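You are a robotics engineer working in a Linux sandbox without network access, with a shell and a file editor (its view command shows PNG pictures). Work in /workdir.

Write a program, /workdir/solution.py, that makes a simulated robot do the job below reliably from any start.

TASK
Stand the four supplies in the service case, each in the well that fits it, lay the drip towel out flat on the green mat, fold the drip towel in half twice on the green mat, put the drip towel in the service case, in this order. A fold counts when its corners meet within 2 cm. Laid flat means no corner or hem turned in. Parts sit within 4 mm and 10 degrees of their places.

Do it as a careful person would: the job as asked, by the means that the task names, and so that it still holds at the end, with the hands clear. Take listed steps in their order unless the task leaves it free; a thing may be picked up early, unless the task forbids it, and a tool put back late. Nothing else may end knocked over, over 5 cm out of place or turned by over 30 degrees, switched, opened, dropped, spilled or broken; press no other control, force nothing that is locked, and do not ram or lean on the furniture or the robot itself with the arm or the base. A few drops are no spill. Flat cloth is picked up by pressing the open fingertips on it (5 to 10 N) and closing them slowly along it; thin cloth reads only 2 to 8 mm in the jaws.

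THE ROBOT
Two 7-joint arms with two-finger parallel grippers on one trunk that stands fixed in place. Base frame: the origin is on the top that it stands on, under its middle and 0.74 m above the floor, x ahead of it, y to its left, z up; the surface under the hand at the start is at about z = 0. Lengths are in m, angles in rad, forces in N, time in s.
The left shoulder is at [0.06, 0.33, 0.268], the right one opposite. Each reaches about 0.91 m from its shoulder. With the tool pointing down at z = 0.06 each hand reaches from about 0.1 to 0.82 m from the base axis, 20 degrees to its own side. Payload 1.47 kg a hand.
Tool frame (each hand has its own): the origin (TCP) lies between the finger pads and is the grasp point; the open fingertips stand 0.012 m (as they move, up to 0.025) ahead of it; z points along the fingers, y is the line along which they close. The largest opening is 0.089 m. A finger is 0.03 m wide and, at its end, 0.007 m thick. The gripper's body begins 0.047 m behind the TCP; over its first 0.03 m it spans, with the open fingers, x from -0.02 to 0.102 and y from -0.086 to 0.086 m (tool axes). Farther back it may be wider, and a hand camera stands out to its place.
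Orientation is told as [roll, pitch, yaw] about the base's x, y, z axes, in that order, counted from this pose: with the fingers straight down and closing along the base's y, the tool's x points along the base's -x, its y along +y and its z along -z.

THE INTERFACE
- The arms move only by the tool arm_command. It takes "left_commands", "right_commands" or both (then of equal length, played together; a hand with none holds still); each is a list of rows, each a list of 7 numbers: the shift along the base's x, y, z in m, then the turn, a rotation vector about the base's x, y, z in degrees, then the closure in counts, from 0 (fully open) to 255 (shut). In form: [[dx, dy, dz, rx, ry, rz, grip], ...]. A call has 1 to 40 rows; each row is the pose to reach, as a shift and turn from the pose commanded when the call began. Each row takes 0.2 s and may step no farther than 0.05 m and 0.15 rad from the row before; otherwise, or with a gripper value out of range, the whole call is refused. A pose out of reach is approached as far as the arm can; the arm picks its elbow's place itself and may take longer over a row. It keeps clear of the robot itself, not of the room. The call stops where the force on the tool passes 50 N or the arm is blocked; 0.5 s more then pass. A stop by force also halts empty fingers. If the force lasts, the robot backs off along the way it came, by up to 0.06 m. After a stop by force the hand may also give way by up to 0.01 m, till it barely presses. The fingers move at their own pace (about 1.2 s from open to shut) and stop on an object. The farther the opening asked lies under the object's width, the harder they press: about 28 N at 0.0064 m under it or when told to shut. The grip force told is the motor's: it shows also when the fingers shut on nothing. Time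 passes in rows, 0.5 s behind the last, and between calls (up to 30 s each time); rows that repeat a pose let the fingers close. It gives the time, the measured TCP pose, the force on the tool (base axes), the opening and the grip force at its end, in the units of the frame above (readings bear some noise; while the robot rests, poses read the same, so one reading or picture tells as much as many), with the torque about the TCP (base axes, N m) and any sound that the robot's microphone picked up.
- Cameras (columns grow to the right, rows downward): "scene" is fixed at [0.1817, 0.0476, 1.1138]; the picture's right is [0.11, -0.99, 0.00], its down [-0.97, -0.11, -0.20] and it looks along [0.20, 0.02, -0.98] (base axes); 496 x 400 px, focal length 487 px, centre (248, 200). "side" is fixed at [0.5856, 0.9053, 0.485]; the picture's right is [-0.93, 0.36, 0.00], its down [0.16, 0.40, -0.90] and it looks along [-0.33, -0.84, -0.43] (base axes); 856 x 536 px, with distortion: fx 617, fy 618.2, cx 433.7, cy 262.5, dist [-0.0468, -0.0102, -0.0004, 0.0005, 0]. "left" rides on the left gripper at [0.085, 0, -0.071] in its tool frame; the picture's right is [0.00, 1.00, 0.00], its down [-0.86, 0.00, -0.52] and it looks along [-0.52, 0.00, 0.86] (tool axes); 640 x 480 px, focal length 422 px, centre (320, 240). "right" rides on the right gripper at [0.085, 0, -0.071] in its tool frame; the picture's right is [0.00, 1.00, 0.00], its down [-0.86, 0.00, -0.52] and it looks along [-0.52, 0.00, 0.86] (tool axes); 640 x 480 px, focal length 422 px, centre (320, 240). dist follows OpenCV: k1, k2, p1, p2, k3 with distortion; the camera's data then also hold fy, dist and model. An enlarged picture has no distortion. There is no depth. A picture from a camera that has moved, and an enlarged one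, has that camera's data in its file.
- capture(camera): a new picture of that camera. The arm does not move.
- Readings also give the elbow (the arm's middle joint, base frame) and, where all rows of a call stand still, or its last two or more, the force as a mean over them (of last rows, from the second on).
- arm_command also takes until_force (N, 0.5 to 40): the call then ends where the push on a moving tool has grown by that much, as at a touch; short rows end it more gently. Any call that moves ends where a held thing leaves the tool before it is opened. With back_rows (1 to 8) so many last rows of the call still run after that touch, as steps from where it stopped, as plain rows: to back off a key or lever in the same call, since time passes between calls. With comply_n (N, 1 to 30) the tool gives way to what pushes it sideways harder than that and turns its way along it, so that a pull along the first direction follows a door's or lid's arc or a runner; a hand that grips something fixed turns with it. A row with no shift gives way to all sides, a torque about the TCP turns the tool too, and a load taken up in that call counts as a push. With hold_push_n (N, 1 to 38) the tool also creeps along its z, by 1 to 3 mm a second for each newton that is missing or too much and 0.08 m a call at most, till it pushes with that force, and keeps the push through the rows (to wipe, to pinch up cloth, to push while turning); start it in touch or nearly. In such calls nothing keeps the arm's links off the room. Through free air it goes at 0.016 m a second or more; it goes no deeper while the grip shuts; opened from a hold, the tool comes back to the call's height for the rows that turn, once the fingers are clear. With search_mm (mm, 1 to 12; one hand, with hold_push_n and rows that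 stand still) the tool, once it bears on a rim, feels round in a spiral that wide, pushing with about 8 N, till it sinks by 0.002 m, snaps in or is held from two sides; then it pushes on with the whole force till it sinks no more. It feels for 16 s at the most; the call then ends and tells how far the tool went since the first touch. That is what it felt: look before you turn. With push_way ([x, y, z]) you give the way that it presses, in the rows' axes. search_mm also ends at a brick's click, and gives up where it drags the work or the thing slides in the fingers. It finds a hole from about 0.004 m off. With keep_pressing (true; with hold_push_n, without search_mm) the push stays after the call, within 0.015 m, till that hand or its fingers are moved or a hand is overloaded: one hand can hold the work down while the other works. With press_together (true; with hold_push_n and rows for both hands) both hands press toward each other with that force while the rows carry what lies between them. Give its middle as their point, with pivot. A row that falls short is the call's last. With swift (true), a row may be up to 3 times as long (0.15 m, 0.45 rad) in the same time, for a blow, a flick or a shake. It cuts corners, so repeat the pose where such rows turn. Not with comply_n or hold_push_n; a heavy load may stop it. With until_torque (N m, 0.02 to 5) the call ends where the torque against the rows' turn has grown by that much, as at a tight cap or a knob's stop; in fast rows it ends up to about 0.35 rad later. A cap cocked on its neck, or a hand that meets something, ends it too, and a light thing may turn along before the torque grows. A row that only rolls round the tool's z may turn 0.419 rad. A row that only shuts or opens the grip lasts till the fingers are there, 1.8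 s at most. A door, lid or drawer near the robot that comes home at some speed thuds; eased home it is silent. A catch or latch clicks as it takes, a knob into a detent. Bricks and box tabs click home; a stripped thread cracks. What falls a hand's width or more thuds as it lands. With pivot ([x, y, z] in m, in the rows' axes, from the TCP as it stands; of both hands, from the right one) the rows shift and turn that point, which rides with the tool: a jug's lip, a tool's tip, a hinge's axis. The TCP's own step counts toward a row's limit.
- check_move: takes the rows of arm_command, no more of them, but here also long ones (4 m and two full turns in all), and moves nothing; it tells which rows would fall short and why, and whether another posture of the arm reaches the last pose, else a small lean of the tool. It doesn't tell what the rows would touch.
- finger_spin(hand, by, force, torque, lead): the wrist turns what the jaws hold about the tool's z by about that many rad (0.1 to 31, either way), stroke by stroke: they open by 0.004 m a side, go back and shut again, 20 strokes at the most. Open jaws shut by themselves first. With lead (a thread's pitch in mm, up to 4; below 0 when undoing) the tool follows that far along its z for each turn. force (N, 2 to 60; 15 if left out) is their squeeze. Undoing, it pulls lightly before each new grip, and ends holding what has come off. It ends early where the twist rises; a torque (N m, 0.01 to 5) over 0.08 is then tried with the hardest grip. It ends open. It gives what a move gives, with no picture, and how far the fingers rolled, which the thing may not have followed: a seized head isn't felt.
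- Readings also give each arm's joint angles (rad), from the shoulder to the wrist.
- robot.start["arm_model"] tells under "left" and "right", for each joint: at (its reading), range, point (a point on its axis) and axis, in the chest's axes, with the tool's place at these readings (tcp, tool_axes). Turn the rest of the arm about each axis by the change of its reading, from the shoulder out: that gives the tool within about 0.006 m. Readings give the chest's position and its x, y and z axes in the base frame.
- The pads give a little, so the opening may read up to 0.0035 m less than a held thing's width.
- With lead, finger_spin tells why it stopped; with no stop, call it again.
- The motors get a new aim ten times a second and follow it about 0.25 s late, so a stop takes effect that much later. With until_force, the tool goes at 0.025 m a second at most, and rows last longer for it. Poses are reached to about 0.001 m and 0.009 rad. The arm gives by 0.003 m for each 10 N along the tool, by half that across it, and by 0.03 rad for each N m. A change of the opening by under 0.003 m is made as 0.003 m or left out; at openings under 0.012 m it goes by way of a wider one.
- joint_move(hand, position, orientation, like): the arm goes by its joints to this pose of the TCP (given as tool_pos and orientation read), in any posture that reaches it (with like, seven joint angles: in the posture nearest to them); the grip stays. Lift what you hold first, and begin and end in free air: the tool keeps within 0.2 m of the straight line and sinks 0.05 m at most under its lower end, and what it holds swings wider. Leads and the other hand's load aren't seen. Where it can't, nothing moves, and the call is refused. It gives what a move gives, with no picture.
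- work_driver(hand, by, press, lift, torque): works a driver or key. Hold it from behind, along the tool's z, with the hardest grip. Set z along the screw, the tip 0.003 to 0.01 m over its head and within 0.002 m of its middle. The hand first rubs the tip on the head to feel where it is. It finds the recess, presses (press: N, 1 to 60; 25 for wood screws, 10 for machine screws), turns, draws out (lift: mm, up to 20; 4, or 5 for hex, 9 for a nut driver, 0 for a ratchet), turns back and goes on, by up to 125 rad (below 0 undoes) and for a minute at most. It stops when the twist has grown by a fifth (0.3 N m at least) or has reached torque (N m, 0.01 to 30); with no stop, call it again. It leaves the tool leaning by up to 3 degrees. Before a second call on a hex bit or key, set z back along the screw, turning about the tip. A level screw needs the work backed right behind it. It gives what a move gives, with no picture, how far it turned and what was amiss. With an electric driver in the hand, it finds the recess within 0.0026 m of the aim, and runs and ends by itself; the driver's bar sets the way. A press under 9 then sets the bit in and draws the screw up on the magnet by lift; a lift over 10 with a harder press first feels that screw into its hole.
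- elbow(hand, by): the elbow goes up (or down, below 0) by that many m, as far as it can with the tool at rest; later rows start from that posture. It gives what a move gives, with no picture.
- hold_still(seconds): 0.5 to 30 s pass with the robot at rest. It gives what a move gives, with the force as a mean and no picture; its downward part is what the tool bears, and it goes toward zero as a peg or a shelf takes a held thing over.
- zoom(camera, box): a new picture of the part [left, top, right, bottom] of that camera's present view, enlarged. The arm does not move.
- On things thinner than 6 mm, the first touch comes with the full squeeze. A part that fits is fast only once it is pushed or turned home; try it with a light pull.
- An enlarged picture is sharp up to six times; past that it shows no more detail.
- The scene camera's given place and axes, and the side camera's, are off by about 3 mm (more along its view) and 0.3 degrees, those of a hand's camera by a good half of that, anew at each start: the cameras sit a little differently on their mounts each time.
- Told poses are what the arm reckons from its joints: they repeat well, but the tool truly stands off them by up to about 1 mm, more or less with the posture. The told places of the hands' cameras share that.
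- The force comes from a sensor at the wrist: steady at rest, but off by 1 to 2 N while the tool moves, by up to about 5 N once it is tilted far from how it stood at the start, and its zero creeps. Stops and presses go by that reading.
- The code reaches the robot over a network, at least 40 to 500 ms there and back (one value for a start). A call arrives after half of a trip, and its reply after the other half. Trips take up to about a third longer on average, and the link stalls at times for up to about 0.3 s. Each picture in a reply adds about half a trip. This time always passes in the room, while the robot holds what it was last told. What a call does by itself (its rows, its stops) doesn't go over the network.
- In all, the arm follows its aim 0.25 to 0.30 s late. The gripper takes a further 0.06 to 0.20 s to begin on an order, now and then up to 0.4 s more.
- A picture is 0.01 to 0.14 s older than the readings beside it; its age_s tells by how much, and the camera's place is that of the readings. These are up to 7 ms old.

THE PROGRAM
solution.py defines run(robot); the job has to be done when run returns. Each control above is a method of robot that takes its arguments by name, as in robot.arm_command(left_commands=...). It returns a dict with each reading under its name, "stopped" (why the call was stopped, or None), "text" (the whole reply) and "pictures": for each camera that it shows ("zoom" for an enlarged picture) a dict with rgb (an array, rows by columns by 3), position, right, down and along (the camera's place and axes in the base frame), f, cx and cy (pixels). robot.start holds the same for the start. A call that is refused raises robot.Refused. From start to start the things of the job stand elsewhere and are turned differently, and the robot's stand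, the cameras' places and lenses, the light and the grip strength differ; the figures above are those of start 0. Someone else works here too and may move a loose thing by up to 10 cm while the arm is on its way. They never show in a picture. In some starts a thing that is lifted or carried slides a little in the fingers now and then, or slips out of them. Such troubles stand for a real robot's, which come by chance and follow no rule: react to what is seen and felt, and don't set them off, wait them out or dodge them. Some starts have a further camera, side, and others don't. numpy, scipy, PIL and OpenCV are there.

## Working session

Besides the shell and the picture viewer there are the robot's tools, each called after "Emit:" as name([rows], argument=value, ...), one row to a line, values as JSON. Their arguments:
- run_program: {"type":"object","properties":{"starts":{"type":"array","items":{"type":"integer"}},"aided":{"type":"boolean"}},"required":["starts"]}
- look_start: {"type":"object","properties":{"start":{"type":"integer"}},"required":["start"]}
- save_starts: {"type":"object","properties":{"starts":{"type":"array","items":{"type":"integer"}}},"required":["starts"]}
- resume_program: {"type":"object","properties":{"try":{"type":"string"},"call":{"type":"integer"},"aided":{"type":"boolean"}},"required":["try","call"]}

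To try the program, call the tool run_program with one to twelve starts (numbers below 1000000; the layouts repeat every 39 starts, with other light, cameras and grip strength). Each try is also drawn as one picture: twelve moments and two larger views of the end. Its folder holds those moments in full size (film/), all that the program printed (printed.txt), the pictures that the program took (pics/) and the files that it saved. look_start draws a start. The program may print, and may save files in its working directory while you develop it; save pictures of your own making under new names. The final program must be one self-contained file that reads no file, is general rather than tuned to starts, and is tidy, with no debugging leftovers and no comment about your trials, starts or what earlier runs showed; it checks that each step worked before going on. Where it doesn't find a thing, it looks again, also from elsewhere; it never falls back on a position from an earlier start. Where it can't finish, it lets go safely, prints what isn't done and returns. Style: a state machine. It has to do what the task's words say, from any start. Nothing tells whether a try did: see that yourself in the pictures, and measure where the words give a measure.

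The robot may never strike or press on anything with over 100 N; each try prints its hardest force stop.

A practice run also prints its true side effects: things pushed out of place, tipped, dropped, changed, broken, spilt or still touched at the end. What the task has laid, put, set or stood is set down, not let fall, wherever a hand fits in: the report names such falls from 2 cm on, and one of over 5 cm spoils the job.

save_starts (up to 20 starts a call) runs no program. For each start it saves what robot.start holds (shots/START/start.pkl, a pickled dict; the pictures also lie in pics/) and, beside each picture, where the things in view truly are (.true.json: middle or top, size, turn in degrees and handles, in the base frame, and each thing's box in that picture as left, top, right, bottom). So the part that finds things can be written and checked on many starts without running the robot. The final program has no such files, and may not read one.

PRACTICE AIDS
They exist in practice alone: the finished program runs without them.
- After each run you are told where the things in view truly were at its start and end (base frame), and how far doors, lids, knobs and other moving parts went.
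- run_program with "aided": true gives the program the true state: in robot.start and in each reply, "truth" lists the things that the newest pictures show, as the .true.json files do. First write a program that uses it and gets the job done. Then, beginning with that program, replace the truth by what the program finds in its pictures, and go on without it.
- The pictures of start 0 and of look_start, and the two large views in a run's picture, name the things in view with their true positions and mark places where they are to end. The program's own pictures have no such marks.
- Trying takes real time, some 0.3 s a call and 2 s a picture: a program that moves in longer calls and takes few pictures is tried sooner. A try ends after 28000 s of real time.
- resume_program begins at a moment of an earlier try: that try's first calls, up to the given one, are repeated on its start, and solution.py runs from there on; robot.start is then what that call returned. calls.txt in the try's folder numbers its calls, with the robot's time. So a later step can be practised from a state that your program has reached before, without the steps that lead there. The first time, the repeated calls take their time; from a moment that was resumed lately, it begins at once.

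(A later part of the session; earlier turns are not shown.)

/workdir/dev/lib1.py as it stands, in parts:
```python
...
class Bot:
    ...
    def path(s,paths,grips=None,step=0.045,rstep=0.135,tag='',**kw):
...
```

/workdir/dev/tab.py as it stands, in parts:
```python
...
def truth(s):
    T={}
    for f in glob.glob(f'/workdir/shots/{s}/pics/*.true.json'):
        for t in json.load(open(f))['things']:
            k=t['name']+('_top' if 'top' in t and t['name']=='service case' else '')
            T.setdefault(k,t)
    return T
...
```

```bash
cd /workdir; ls; ls dev runs; cat dev/lib0.py; cat dev/kin.py
```

```text
dev
pics
runs
shots
solution.py
start0
dev:
__pycache__
kin.py
lib0.py
lib1.py
m0.png
m1.png
mont.py
t.py
tab.py
xs.py

runs:
003_start0
004_start0
004_start3
004_start5
005_start0
005_start1
005_start10
005_start2
005_start3
005_start36
005_start4
005_start5
005_start6
005_start7
005_start8
005_start9
006_start0
006_start1
006_start2
006_start3
006_start4
006_start5
006_start6
006_start7
006_start8
007_start0
007_start5
import numpy as np, cv2, time, pickle, json
from scipy.spatial.transform import Rotation as Rot
np.set_printoptions(precision=4,suppress=True,linewidth=160)
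R0=np.diag([-1.,1.,-1.])
def ori(r,p,y): return Rot.from_euler('xyz',[r,p,y]).as_matrix()@R0
def V(*a): return np.array(a,float)
def unit(v): v=np.asarray(v,float); return v/np.linalg.norm(v)
def frame(z,x):
    z=unit(z); x=np.asarray(x,float); x=unit(x-z*(x@z)); return np.column_stack([x,np.cross(z,x),z])
class Bot:
    def __init__(s,robot):
        s.r=robot; s.st=robot.start
        if 'left_tool_pos' not in s.st: s.st=robot.hold_still(seconds=0.5)
        s.g={h:(255 if s.st[h+'_grip_force']>3 else int(np.clip((0.0887-s.st[h+'_width'])/0.0887*255,0,255))) for h in('left','right')}
    def pose(s,h): return np.array(s.st[h+'_tool_pos']), ori(*s.st[h+'_orientation'])
    def show(s,tag,hs=('left','right')):
        st=s.st
        print(f"[{st['time_s']:.1f}] {tag} stop={st['stopped']}",*[f"| {h[0]} p={st[h+'_tool_pos']} o={st[h+'_orientation']} F={st[h+'_wrist_force']} w={st[h+'_width']} g={st[h+'_grip_force']} q7={st[h+'_joint angles'][6]}" for h in hs])
        if st['stopped']: print('   ',[l for l in st['text'].split('\n') if not l.startswith(('left_','right_','chest','time'))])
    def path(s,paths,step=0.045,rstep=0.14,tag='',**kw):
        """paths: hand -> list of (p,R[,grip]) waypoints"""
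        hs=list(paths); cur={h:s.pose(h) for h in hs}; seq={h:[] for h in hs}; g=dict(s.g)
        for i in range(len(paths[hs[0]])):
            n=1;D={}
            for h in hs:
                w=paths[h][i]; p0,Q=cur[h]; R=Q if w[1] is None else w[1]; p=p0 if w[0] is None else np.array(w[0],float)
                d=p-p0; rv=Rot.from_matrix(R@Q.T).as_rotvec(); g1=w[2] if len(w)>2 else g[h]
                D[h]=(p0,Q,d,rv,g[h],g1); cur[h]=(p,R); g[h]=g1
                n=max(n,int(np.ceil(max(np.linalg.norm(d)/step,np.linalg.norm(rv)/rstep))))
            for h in hs:
                p0,Q,d,rv,g0,g1=D[h]
                seq[h]+=[(p0+d*k/n,Rot.from_rotvec(rv*k/n).as_matrix()@Q,g0+(g1-g0)*k/n) for k in range(1,n+1)]
        N=len(seq[hs[0]]); base={h:s.pose(h) for h in hs}
        for a in range(0,N,40):
            c={h+'_commands':[[float(x) for x in list(p-base[h][0])+list(np.degrees(Rot.from_matrix(R@base[h][1].T).as_rotvec()))]+[int(round(gg))] for p,R,gg in seq[h][a:a+40]] for h in hs}
            t=time.time(); s.st=s.r.arm_command(**c,**kw); s.show(tag+f' real {time.time()-t:.1f}',hs)
            base={h:seq[h][min(a+39,N-1)][:2] for h in hs}
            if s.st['stopped']: break
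        s.g=g
        return s.st['stopped']
    def go(s,left=None,right=None,**kw):
        return s.path({h:[w] for h,w in(('left',left),('right',right)) if w is not None},**kw)
    def rows(s,h,grips,tag='',**kw):
        hs=[h] if isinstance(h,str) else h
        t=time.time(); s.st=s.r.arm_command(**{h+'_commands':[[0,0,0,0,0,0,int(g)] for g in grips] for h in hs},**kw)
        for h in hs: s.g[h]=int(grips[-1])
        s.show(tag+f' real {time.time()-t:.1f}',hs)
    def cap(s,c): return s.r.capture(camera=c)['pictures'][c]
    def zoomat(s,c,p,half):
        pic=s.r.start['pictures'][c] if c in s.r.start.get('pictures',{}) else s.cap(c)
        u,d=proj(pic,np.array(p,float)); r=half*pic['f']/d; H,W=pic['rgb'].shape[:2]
        box=[max(0,u[0]-r),max(0,u[1]-r*H/W),min(W,u[0]+r),min(H,u[1]+r*H/W)]
        return s.r.zoom(camera=c,box=[int(b) for b in box])['pictures']['zoom']
def proj(pic,P):
    d=np.asarray(P)-pic['position']; z=d@pic['along']
    return np.stack([pic['cx']+pic['f']*(d@pic['right'])/z,pic['cy']+pic['f']*(d@pic['down'])/z],-1),z
def ray(pic,uv):
    uv=np.asarray(uv,float)
    return np.array(pic['along'])+((uv[...,:1]-pic['cx'])*np.array(pic['right'])+(uv[...,1:]-pic['cy'])*np.array(pic['down']))/pic['f']
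def onplane(pic,uv,z=0):
    r=ray(pic,uv); return pic['position']+r*((z-pic['position'][2])/r[...,2:])
def loadpic(f):
    p=json.load(open(f[:-4]+'.json'))
    p={k:(np.array(v) if isinstance(v,list) else v) for k,v in p.items()}
    p['rgb']=cv2.imread(f)[...,::-1].copy(); return p
def ortho(pic,c,half,res,z=0):
    n=int(2*half/res); j,i=np.meshgrid(np.arange(n),np.arange(n))
    P=np.stack([c[0]+half-(i+.5)*res,c[1]+half-(j+.5)*res,np.full(i.shape,z)],-1)
    uv,_=proj(pic,P); uv=(uv-.5).astype(np.float32)
    return cv2.remap(pic['rgb'],uv[...,0],uv[...,1],cv2.INTER_LINEAR)
import numpy as np
from scipy.spatial.transform import Rotation as Rot
def rodr(a,t):
    K=np.array([[0,-a[2],a[1]],[a[2],0,-a[0]],[-a[1],a[0],0]]); return np.eye(3)+np.sin(t)*K+(1-np.cos(t))*K@K
class Kin:
    def __init__(s,m,chest):
        s.at=np.array(m['at']); s.pt=np.array(m['point'])+chest; s.ax=np.array(m['axis']); s.ax/=np.linalg.norm(s.ax,axis=1)[:,None]
        s.tcp=np.array(m['tcp'])+chest; s.R=np.array(m['tool_axes']).T; s.lim=np.array(m['range'])
    def fk(s,q):
        R=np.eye(3); t=np.zeros(3); P=[];A=[]
        for i in range(7):
            P.append(R@s.pt[i]+t); A.append(R@s.ax[i])
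            Q=rodr(s.ax[i],q[i]-s.at[i]); t=t+R@(s.pt[i]-Q@s.pt[i]); R=R@Q
        p=R@s.tcp+t; P=np.array(P);A=np.array(A)
        return p,R@s.R,P,np.vstack([np.cross(A,p-P).T,A.T])
```

```bash
cd /workdir; cat dev/lib1.py; cat dev/xs.py; cat dev/tab.py; cat dev/mont.py; cat solution.py
```

```text
import numpy as np, cv2, time, pickle, json
from scipy.spatial.transform import Rotation as Rot
from lib0 import R0, ori, V, unit, proj, ray, onplane, loadpic, ortho
def log(*a):
    with open('log.txt','a') as f: print(*a,file=f)
HANDS=('left','right'); SIDE={'left':1,'right':-1}
def count(w): return float(np.clip((0.0887-w)/0.000349,0,255))
def az(h,p): return np.arctan2(p[1]-SIDE[h]*0.33,p[0]-0.06)
def wind(h,p,yaw): return SIDE[h]*(yaw-az(h,p))
def pick_yaw(h,p,yaw,period=2*np.pi,near=None,lo=0.2,hi=5.6):
    c=[yaw+k*period for k in range(-9,10)]
    ok=[y for y in c if lo<=wind(h,p,y)<=hi] or [min(c,key=lambda y:abs(wind(h,p,y)-2.8))]
    return min(ok,key=lambda y:abs(wind(h,p,y)-1.6) if near is None else abs(y-near))
def P(p,yaw=0,pitch=0,roll=0): return np.array([p[0],p[1],p[2],roll,pitch,yaw],float)
def tilted(p,yaw,lean):
    """lean: horizontal vector; the hand's body leans that way by its length in rad"""
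    R=Rot.from_rotvec([-lean[1],lean[0],0])*Rot.from_euler('z',yaw)
    r,pt,y=R.as_euler('xyz'); y=yaw+(y-yaw+np.pi)%(2*np.pi)-np.pi
    return P(p,y,pt,r)
class Bot:
    def __init__(s,robot):
        s.r=robot; s.st=robot.start; s.n=0
        if 'left_tool_pos' not in s.st: s.st=robot.hold_still(seconds=0.5)
        s.g={h:(255 if s.st[h+'_grip_force']>2.5 else count(s.st[h+'_width'])) for h in HANDS}
        s.truth=s.st.get('truth')
    def pose(s,h):
        p=s.st[h+'_tool_pos']; r,pt,y=s.st[h+'_orientation']
        w=s.st[h+'_joint angles'][6]+np.pi-0.3
        y=min((y+k*2*np.pi for k in range(-2,3)),key=lambda y:abs(wind(h,p,y)-w))
        return P(p,y,pt,r)
    def show(s,tag,hs=HANDS):
        st=s.st
        log(f"[{st['time_s']:.1f}] {tag} {(st['stopped'] or '')[:100]}",*[f"| {h[0]} {s.pose(h).round(3)} F={st[h+'_wrist_force']} w={st[h+'_width']} g={st[h+'_grip_force']} q={np.round(st[h+'_joint angles'],1)} e={np.round(st[h+'_elbow'],2)}" for h in hs])
        extra=[l for l in st['text'].split('\n') if not l.startswith(('left','right','chest','time','stopped'))]
        if extra: log('     ',extra)
    def path(s,paths,grips=None,step=0.045,rstep=0.135,tag='',**kw):
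        hs=list(paths); cur={h:s.pose(h) for h in hs}; base=dict(cur); seq={h:[] for h in hs}
        for h in hs:
            if grips and h in grips: s.g[h]=grips[h]
        for i in range(len(paths[hs[0]])):
            n=max(1,max(int(np.ceil(max(np.linalg.norm((paths[h][i]-cur[h])[:3])/step,np.abs((paths[h][i]-cur[h])[3:]).sum()/rstep*0.999 if False else np.linalg.norm((paths[h][i]-cur[h])[3:])*1.0/rstep))) for h in hs))
            while max(Rot.from_matrix(ori(*(cur[h]+(paths[h][i]-cur[h])*(k+1)/n)[3:])@ori(*(cur[h]+(paths[h][i]-cur[h])*k/n)[3:]).T).magnitude() for h in hs for k in (0,n-1))>0.145: n+=1
            for h in hs:
                seq[h]+=[cur[h]+(paths[h][i]-cur[h])*k/n for k in range(1,n+1)]; cur[h]=paths[h][i]
        N=len(seq[hs[0]])
        for a in range(0,N,40):
            c={h+'_commands':[[float(x) for x in list(q[:3]-base[h][:3])+list(np.degrees(Rot.from_matrix(ori(*q[3:])@ori(*base[h][3:]).T).as_rotvec()))]+[int(round(s.g[h]))] for q in seq[h][a:a+40]] for h in hs}
            t=time.time(); s.st=s.r.arm_command(**c,**kw); s.show(tag+f' ({time.time()-t:.0f})',hs)
            base={h:seq[h][min(a+39,N-1)] for h in hs}
            if s.st['stopped']: break
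        return s.st['stopped']
    def go(s,left=None,right=None,**kw):
        return s.path({h:(w if isinstance(w,list) else [w]) for h,w in(('left',left),('right',right)) if w is not None},**kw)
    def rows(s,h,grips,tag='',**kw):
        hs=[h] if isinstance(h,str) else h
        t=time.time(); s.st=s.r.arm_command(**{h+'_commands':[[0,0,0,0,0,0,int(g)] for g in grips] for h in hs},**kw)
        for h in hs: s.g[h]=int(grips[-1])
        s.show(tag+f' ({time.time()-t:.0f})',hs)
    def cap(s,c,tag=None):
        r=s.r.capture(camera=c); s.truth=r.get('truth'); pic=r['pictures'][c]
        if tag:
            s.n+=1; cv2.imwrite(f'x{s.n:02d}_{tag}.png',pic['rgb'][...,::-1])
            json.dump({k:(v.tolist() if hasattr(v,'tolist') else v) for k,v in pic.items() if k!='rgb'}|{'truth':s.truth},open(f'x{s.n:02d}_{tag}.json','w'))
        return pic
    def T(s,name): return [t for t in s.truth if t['name']==name][0]
def campose(h,cam,yaw,pitch=0.544):
    R=ori(0,pitch,yaw); return P(np.array(cam)-R@V(0.085,0,-0.071),yaw,pitch)
def yellow(rgb):
    hsv=cv2.cvtColor(cv2.GaussianBlur(rgb,(0,0),0.8),cv2.COLOR_RGB2HSV)
    return ((hsv[...,0]>=17)&(hsv[...,0]<=36)&(hsv[...,1]>130)&(hsv[...,2]>50)).astype(np.uint8)
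def outline(pic,z=0.002):
    m=yellow(pic['rgb']); cs,_=cv2.findContours(m,cv2.RETR_EXTERNAL,cv2.CHAIN_APPROX_NONE)
    c=max(cs,key=cv2.contourArea)[:,0]+0.5
    return onplane(pic,c,z)[:,:2]
def tipz(w): return 0.025-0.013*(w/0.0887)**2

def pinch(b,spots,w=0.05,force=7,mode=0):
    def at(z): return {h:[P([q[0],q[1],z],q[5],q[4],q[3])] for h,q in spots.items()}
    b.path({h:at(0.11)[h]+at(0.03)[h] for h in spots},grips={h:count(w) for h in spots},tag='down')
    g=count(w); hs=list(spots)
    if mode==0:
        b.rows(hs,[g]*4+[255,255],hold_push_n=force,tag='pinch0')
    elif mode==1:
        b.rows(hs,[g]*4+[(g+215)/2,215],hold_push_n=force,tag='pinch1')
        b.path({h:[b.pose(h)+V(0,0,0.003,0,0,0)] for h in hs},tag='ease')
        b.rows(hs,[255,255],tag='shut')
    elif mode==2:
        b.rows(hs,[g]*4+[(g+215)/2,215,255],hold_push_n=force,tag='pinch2')
    b.path({h:[b.pose(h)+V(0,0,0.05,0,0,0)] for h in hs},tag='up')
def swing(b,h,z):
    d=z-b.st[h+'_elbow'][2]
    if d<-0.01: b.st=b.r.elbow(hand=h,by=float(d)); b.show('elbow',[h])
import sys,glob,cv2,json,numpy as np
sys.path.insert(0,'/workdir/dev')
from mont import mont
from lib0 import *
run,tag=sys.argv[1:3]; cols=int(sys.argv[3]) if len(sys.argv)>3 else 4
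size=tuple(map(int,sys.argv[4].split('x'))) if len(sys.argv)>4 else (480,360)
ims=[];lab=[]
for d in sorted(glob.glob(f'/workdir/runs/{run}_*/'),key=lambda d:int(d.split('start')[-1].strip('/').split('_')[0])):
    for f in sorted(sum([glob.glob(d+f'x*_{t}.png') for t in tag.split(',')],[])):
        im=cv2.imread(f)
        try:
            p=loadpic(f)
            for t in p['truth'] if p.get('truth') is not None else []:
                if t['name']=='drip towel':
                    for k,c in enumerate(t['own_corners']):
                        u=proj(p,np.array(c))[0]; cv2.circle(im,(int(u[0]),int(u[1])),4,(255,0,0),1); cv2.putText(im,str(k),(int(u[0])+5,int(u[1])),0,0.5,(255,0,0),1)
        except Exception as e: pass
        ims.append(im); lab.append(d.split('start')[-1].strip('/')+' '+f.split('/')[-1][:-4])
mont(ims,cols,'/workdir/dev/m0.png',lab,size); print(len(ims))
import json,glob,pickle,numpy as np
def truth(s):
    T={}
    for f in glob.glob(f'/workdir/shots/{s}/pics/*.true.json'):
        for t in json.load(open(f))['things']:
            k=t['name']+('_top' if 'top' in t and t['name']=='service case' else '')
            T.setdefault(k,t)
    return T
if __name__=='__main__':
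  names=set()
  for s in range(40):
    T=truth(s); names|=set(T)
    d=pickle.load(open(f'shots/{s}/start.pkl','rb'))
    def g(n):
        t=T.get(n)
        if not t: return '-'
        return f"{t.get('centre',t.get('top'))[:2]} {t.get('yaw','')}"
    print(s,'case',g('service case'),'mat',g('green mat'),'tray',g('brown supply tray'),'towel',g('drip towel'),T['drip towel']['lies_open'],T['drip towel']['top_z'], list(d['pictures'])[3:], d['pictures']['scene']['rgb'].shape[:2],d['pictures']['scene']['position'].round(2), d['pictures']['left']['f'], 'dist' in d['pictures']['left'], 'dist' in d['pictures']['scene'])
  print(names)
  for s in range(40):
    T=truth(s)
    d=pickle.load(open(f'shots/{s}/start.pkl','rb'))
    print(s,[ (n[:3],T[n]['centre'],T[n]['size'],T[n]['yaw']) if n in T else None for n in ['inhibitor bottle','dye dropper','test strip tub','power bridge']]) if s<14 else 0
  for s in range(0,40,3):
    d=pickle.load(open(f'shots/{s}/start.pkl','rb'))
    print(s,d['left_tool_pos'],d['left_orientation'],d['right_tool_pos'],d['right_orientation'],d['chest position'],d['left_joint angles'],d['right_joint angles'])
import sys, cv2, numpy as np
def mont(ims, cols, out, labels=None, size=None):
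    if size is None: size=(max(i.shape[1] for i in ims), max(i.shape[0] for i in ims))
    w,h=size
    rows=(len(ims)+cols-1)//cols
    M=np.zeros((rows*h,cols*w,3),np.uint8)
    for k,i in enumerate(ims):
        s=min(w/i.shape[1],h/i.shape[0])
        if s!=1: i=cv2.resize(i,None,fx=s,fy=s,interpolation=cv2.INTER_AREA if s<1 else cv2.INTER_CUBIC)
        i=i[:h,:w].copy()
        if labels: cv2.putText(i,str(labels[k]),(4,16),0,0.55,(0,0,255),2)
        r,c=divmod(k,cols)
        M[r*h:r*h+i.shape[0],c*w:c*w+i.shape[1]]=i
    cv2.imwrite(out,M)
if __name__=='__main__':
    out=sys.argv[1]; cols=int(sys.argv[2]); w,h=map(int,sys.argv[3].split('x'))
    fs=sys.argv[4:]
    mont([cv2.imread(f) for f in fs],cols,out,[f.split('/')[-1][:-4] if 'shots' not in f else f.split('/')[1] for f in fs],(w,h))
import sys,os; sys.path.insert(0,'/workdir/dev')
from lib1 import *
def run(robot):
    S=int(os.getcwd().split('start')[-1]); rng=np.random.default_rng(S)
    b=Bot(robot); rec=[]
    def keep(tag): rec.append((tag,{k:v for k,v in b.st.items() if k not in('pictures','truth')})); pickle.dump(rec,open('rec.pkl','wb'))
    keep('start')
    for i in range(14):
        tg={}
        for h in HANDS:
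            p=V(rng.uniform(0.40,0.58),SIDE[h]*rng.uniform(0.2,0.36),rng.uniform(0.16,0.3))
            tg[h]=P(p,az(h,p)+SIDE[h]*rng.uniform(0.3,4.5) if i%3==2 else b.pose(h)[5],rng.uniform(0,0.5)*(i%2))
            if wind(h,p,tg[h][5])<0.4: tg[h][5]=az(h,p)+SIDE[h]*0.4
        b.go(**tg); keep('go')
        if i%5==4: b.rows(HANDS,[0]*10); keep('still')
```

View /workdir/start0/pics/000_scene.png

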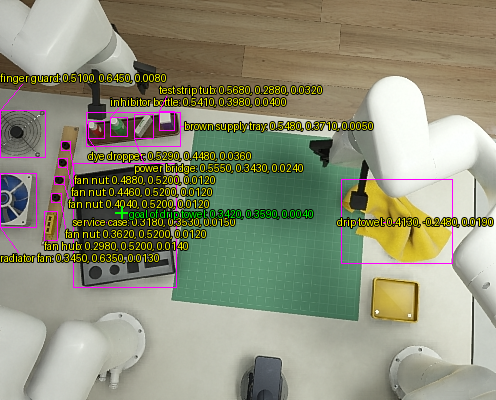

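View /workdir/start0/pics/000_side.png

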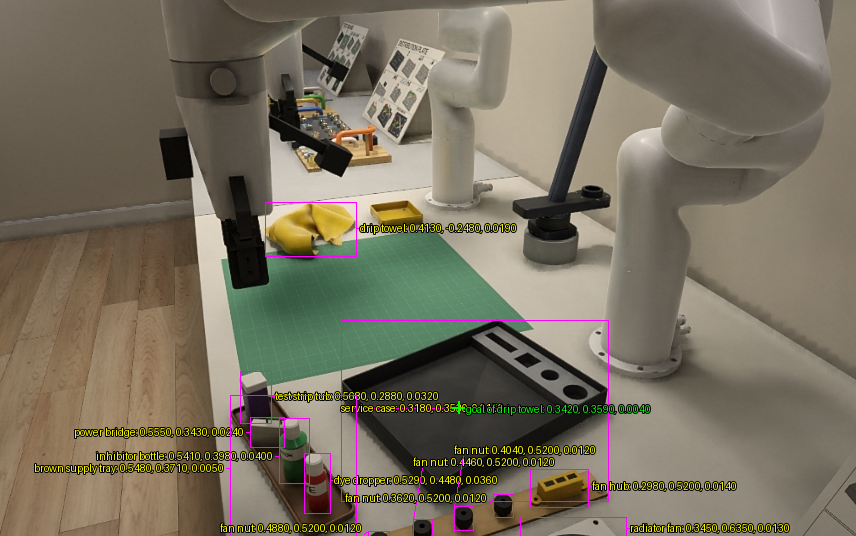

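```bash
cd /workdir; python3 - <<'E'
import pickle,json,sys,numpy as np
sys.path.insert(0,'dev')
from tab import truth
d=pickle.load(open('shots/0/start.pkl','rb'))
print(d.keys())
for h in ('left','right'):
    m=d['arm_model'][h]
    for k,v in m.items(): print(h,k,np.round(v,3).tolist())
T=truth(0)
for k,v in T.items():
    if k.startswith(('fan','rad','fin')): continue
    print(k,v)
for s in range(39):
    T=truth(s); c=T['service case']; 
    print(s,c['centre'][:2],c['yaw'],'mat',T['green mat'].get('centre',T['green mat'].get('top'))[:2],'tray',T['brown supply tray']['centre'][:2],T['brown supply tray']['yaw'])
E
```

```text
dict_keys(['stopped', 'text', 'time_s', 'left_tool_pos', 'left_orientation', 'left_wrist_force', 'left_torque', 'left_width', 'left_grip_force', 'left_joint angles', 'left_elbow', 'right_tool_pos', 'right_orientation', 'right_wrist_force', 'right_torque', 'right_width', 'right_grip_force', 'right_joint angles', 'right_elbow', 'chest position', 'chest axes', 'pictures', 'arm_model'])
left at [1.864, -0.839, -1.458, 1.826, -0.837, 1.483, -2.581]
left range [[-3.054, 3.054], [-2.025, 2.059], [-3.054, 3.054], [-0.052, 3.159], [-3.054, 3.054], [-1.658, 3.107], [-3.054, 3.054]]
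left point [[0.06, 0.33, 0.0], [0.06, 0.33, 0.0], [0.123, 0.539, 0.196], [0.172, 0.52, 0.2], [0.496, 0.386, 0.222], [0.496, 0.386, 0.222], [0.56, 0.345, 0.125]]
left axis [[0.0, 0.0, -1.0], [0.957, -0.289, 0.0], [-0.215, -0.712, -0.668], [0.3, 0.603, -0.74], [-0.845, 0.528, 0.087], [0.53, 0.848, 0.001], [-0.001, -0.0, 1.0]]Traceback (most recent call last):
  File "<stdin>", line 8, in <module>
    return _wrapfunc(a, 'round', decimals=decimals, out=out)
    return _wrapit(obj, method, *args, **kwds)
    result = getattr(arr, method)(*args, **kwds)
numpy._core._exceptions._UFuncOutputCastingError: Cannot cast ufunc 'multiply' output from dtype('float64') to dtype('bool') with casting rule 'same_kind'
```

```bash
cd /workdir; python3 - <<'E'
import pickle,json,sys,numpy as np
sys.path.insert(0,'dev')
from tab import truth
d=pickle.load(open('shots/0/start.pkl','rb'))
print({k:v for k,v in d['arm_model']['left'].items() if k not in('at','range','point','axis')})
print(d['arm_model']['right']['range'], d['arm_model'].keys())
T=truth(0)
for k,v in T.items():
    if k.startswith(('fan','rad','fin')): continue
    print(k,{a:b for a,b in v.items() if a not in('name','box')})
for s in range(39):
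    T=truth(s); c=T['service case']; 
    print(s,c['centre'][:2],c['yaw'],'mat',T['green mat'].get('centre',T['green mat'].get('top'))[:2],'tray',T['brown supply tray']['centre'][:2],T['brown supply tray']['yaw'])
E
```

```text
{'slides': [False, False, False, False, False, False, False], 'tcp': [0.5603, 0.3453, -0.0248], 'tool_axes': [[-1.0, -0.002, -0.0009], [-0.002, 1.0, 0.0004], [0.0009, 0.0004, -1.0]]}
[[-3.05433, 3.05433], [-2.02458, 2.05949], [-3.05433, 3.05433], [-0.05236, 3.15905], [-3.05433, 3.05433], [-1.65806, 3.10669], [-3.05433, 3.05433]] dict_keys(['left', 'right'])
service case {'centre': [0.318, 0.353, 0.015], 'size': [0.204, 0.256, 0.03], 'yaw': -75.0, 'tilt': 0, 'foot_top_z': [0.0, 0.03]}
inhibitor bottle {'centre': [0.541, 0.398, 0.04], 'size': [0.028, 0.028, 0.071], 'yaw': 104.0, 'tilt': 0, 'foot_top_z': [0.004, 0.075]}
dye dropper {'centre': [0.529, 0.448, 0.036], 'size': [0.021, 0.021, 0.064], 'yaw': 104.0, 'tilt': 0, 'foot_top_z': [0.004, 0.068]}
test strip tub {'centre': [0.568, 0.288, 0.032], 'size': [0.025, 0.025, 0.056], 'yaw': 104.0, 'tilt': 0, 'foot_top_z': [0.004, 0.06]}
power bridge {'centre': [0.555, 0.343, 0.024], 'size': [0.052, 0.012, 0.039], 'yaw': 154.0, 'tilt': 0, 'foot_top_z': [0.004, 0.043]}
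drip towel {'centre': [0.413, -0.248, 0.019], 'corners': [[0.488, -0.264, 0.011], [0.421, -0.136, 0.022], [0.301, -0.282, 0.004], [0.382, -0.396, 0.002]], 'top_z': 0.056, 'own_corners': [[0.484, -0.247, 0.001], [0.403, -0.164, 0.001], [0.355, -0.176, 0.001], [0.382, -0.396, 0.002]], 'lies_open': 0.29}
green mat {'top': [0.37, 0.015, 0.0], 'size': [0.42, 0.42], 'yaw': -90.0}
service case_top {'top': [0.342, 0.359, 0.004], 'size': [0.196, 0.199], 'yaw': -75.0}
brown supply tray {'centre': [0.548, 0.371, 0.005], 'size': [0.22, 0.056, 0.01], 'yaw': 104.0, 'tilt': 0, 'foot_top_z': [0.0, 0.01]}
0 [0.318, 0.353] -75.0 mat [0.37, 0.015] tray [0.548, 0.371] 104.0
1 [0.297, 0.148] 117.0 mat [0.37, -0.185] tray [0.557, 0.139] 99.0
2 [0.29, 0.319] 76.0 mat [0.37, -0.035] tray [0.552, 0.281] 96.0
3 [0.355, 0.29] 90.0 mat [0.37, -0.035] tray [0.543, 0.301] 87.0
4 [0.332, 0.338] -152.0 mat [0.37, 0.015] tray [0.543, 0.338] 95.0
5 [0.355, 0.39] 90.0 mat [0.37, 0.065] tray [0.566, 0.409] 92.0
6 [0.331, 0.337] 78.0 mat [0.37, 0.015] tray [0.543, 0.338] 80.0
7 [0.355, 0.39] 90.0 mat [0.37, 0.065] tray [0.553, 0.409] 99.0
8 [0.355, 0.34] 90.0 mat [0.37, 0.015] tray [0.57, 0.346] 92.0
9 [0.326, 0.342] -89.0 mat [0.37, -0.035] tray [0.511, 0.32] 88.0
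10 [0.318, 0.259] -147.0 mat [0.37, -0.035] tray [0.545, 0.272] 101.0Traceback (most recent call last):
  File "<stdin>", line 13, in <module>
KeyError: 'brown supply tray'
```

```bash
cd /workdir; ls runs/006_start0 runs/005_start0 | head -60; python3 dev/xs.py 006 '*' 6 320x240
```

```text
runs/005_start0:
calls.txt
film
film.png
pics
printed.txt
solution.py
x01_start.json
x01_start.png
x02_hang.json
x02_hang.png
x03_kite.json
x03_kite.png

runs/006_start0:
calls.txt
film
film.png
log.txt
pics
printed.txt
solution.py
x01_start.json
x01_start.png
x02_kite.json
x02_kite.png
26
```

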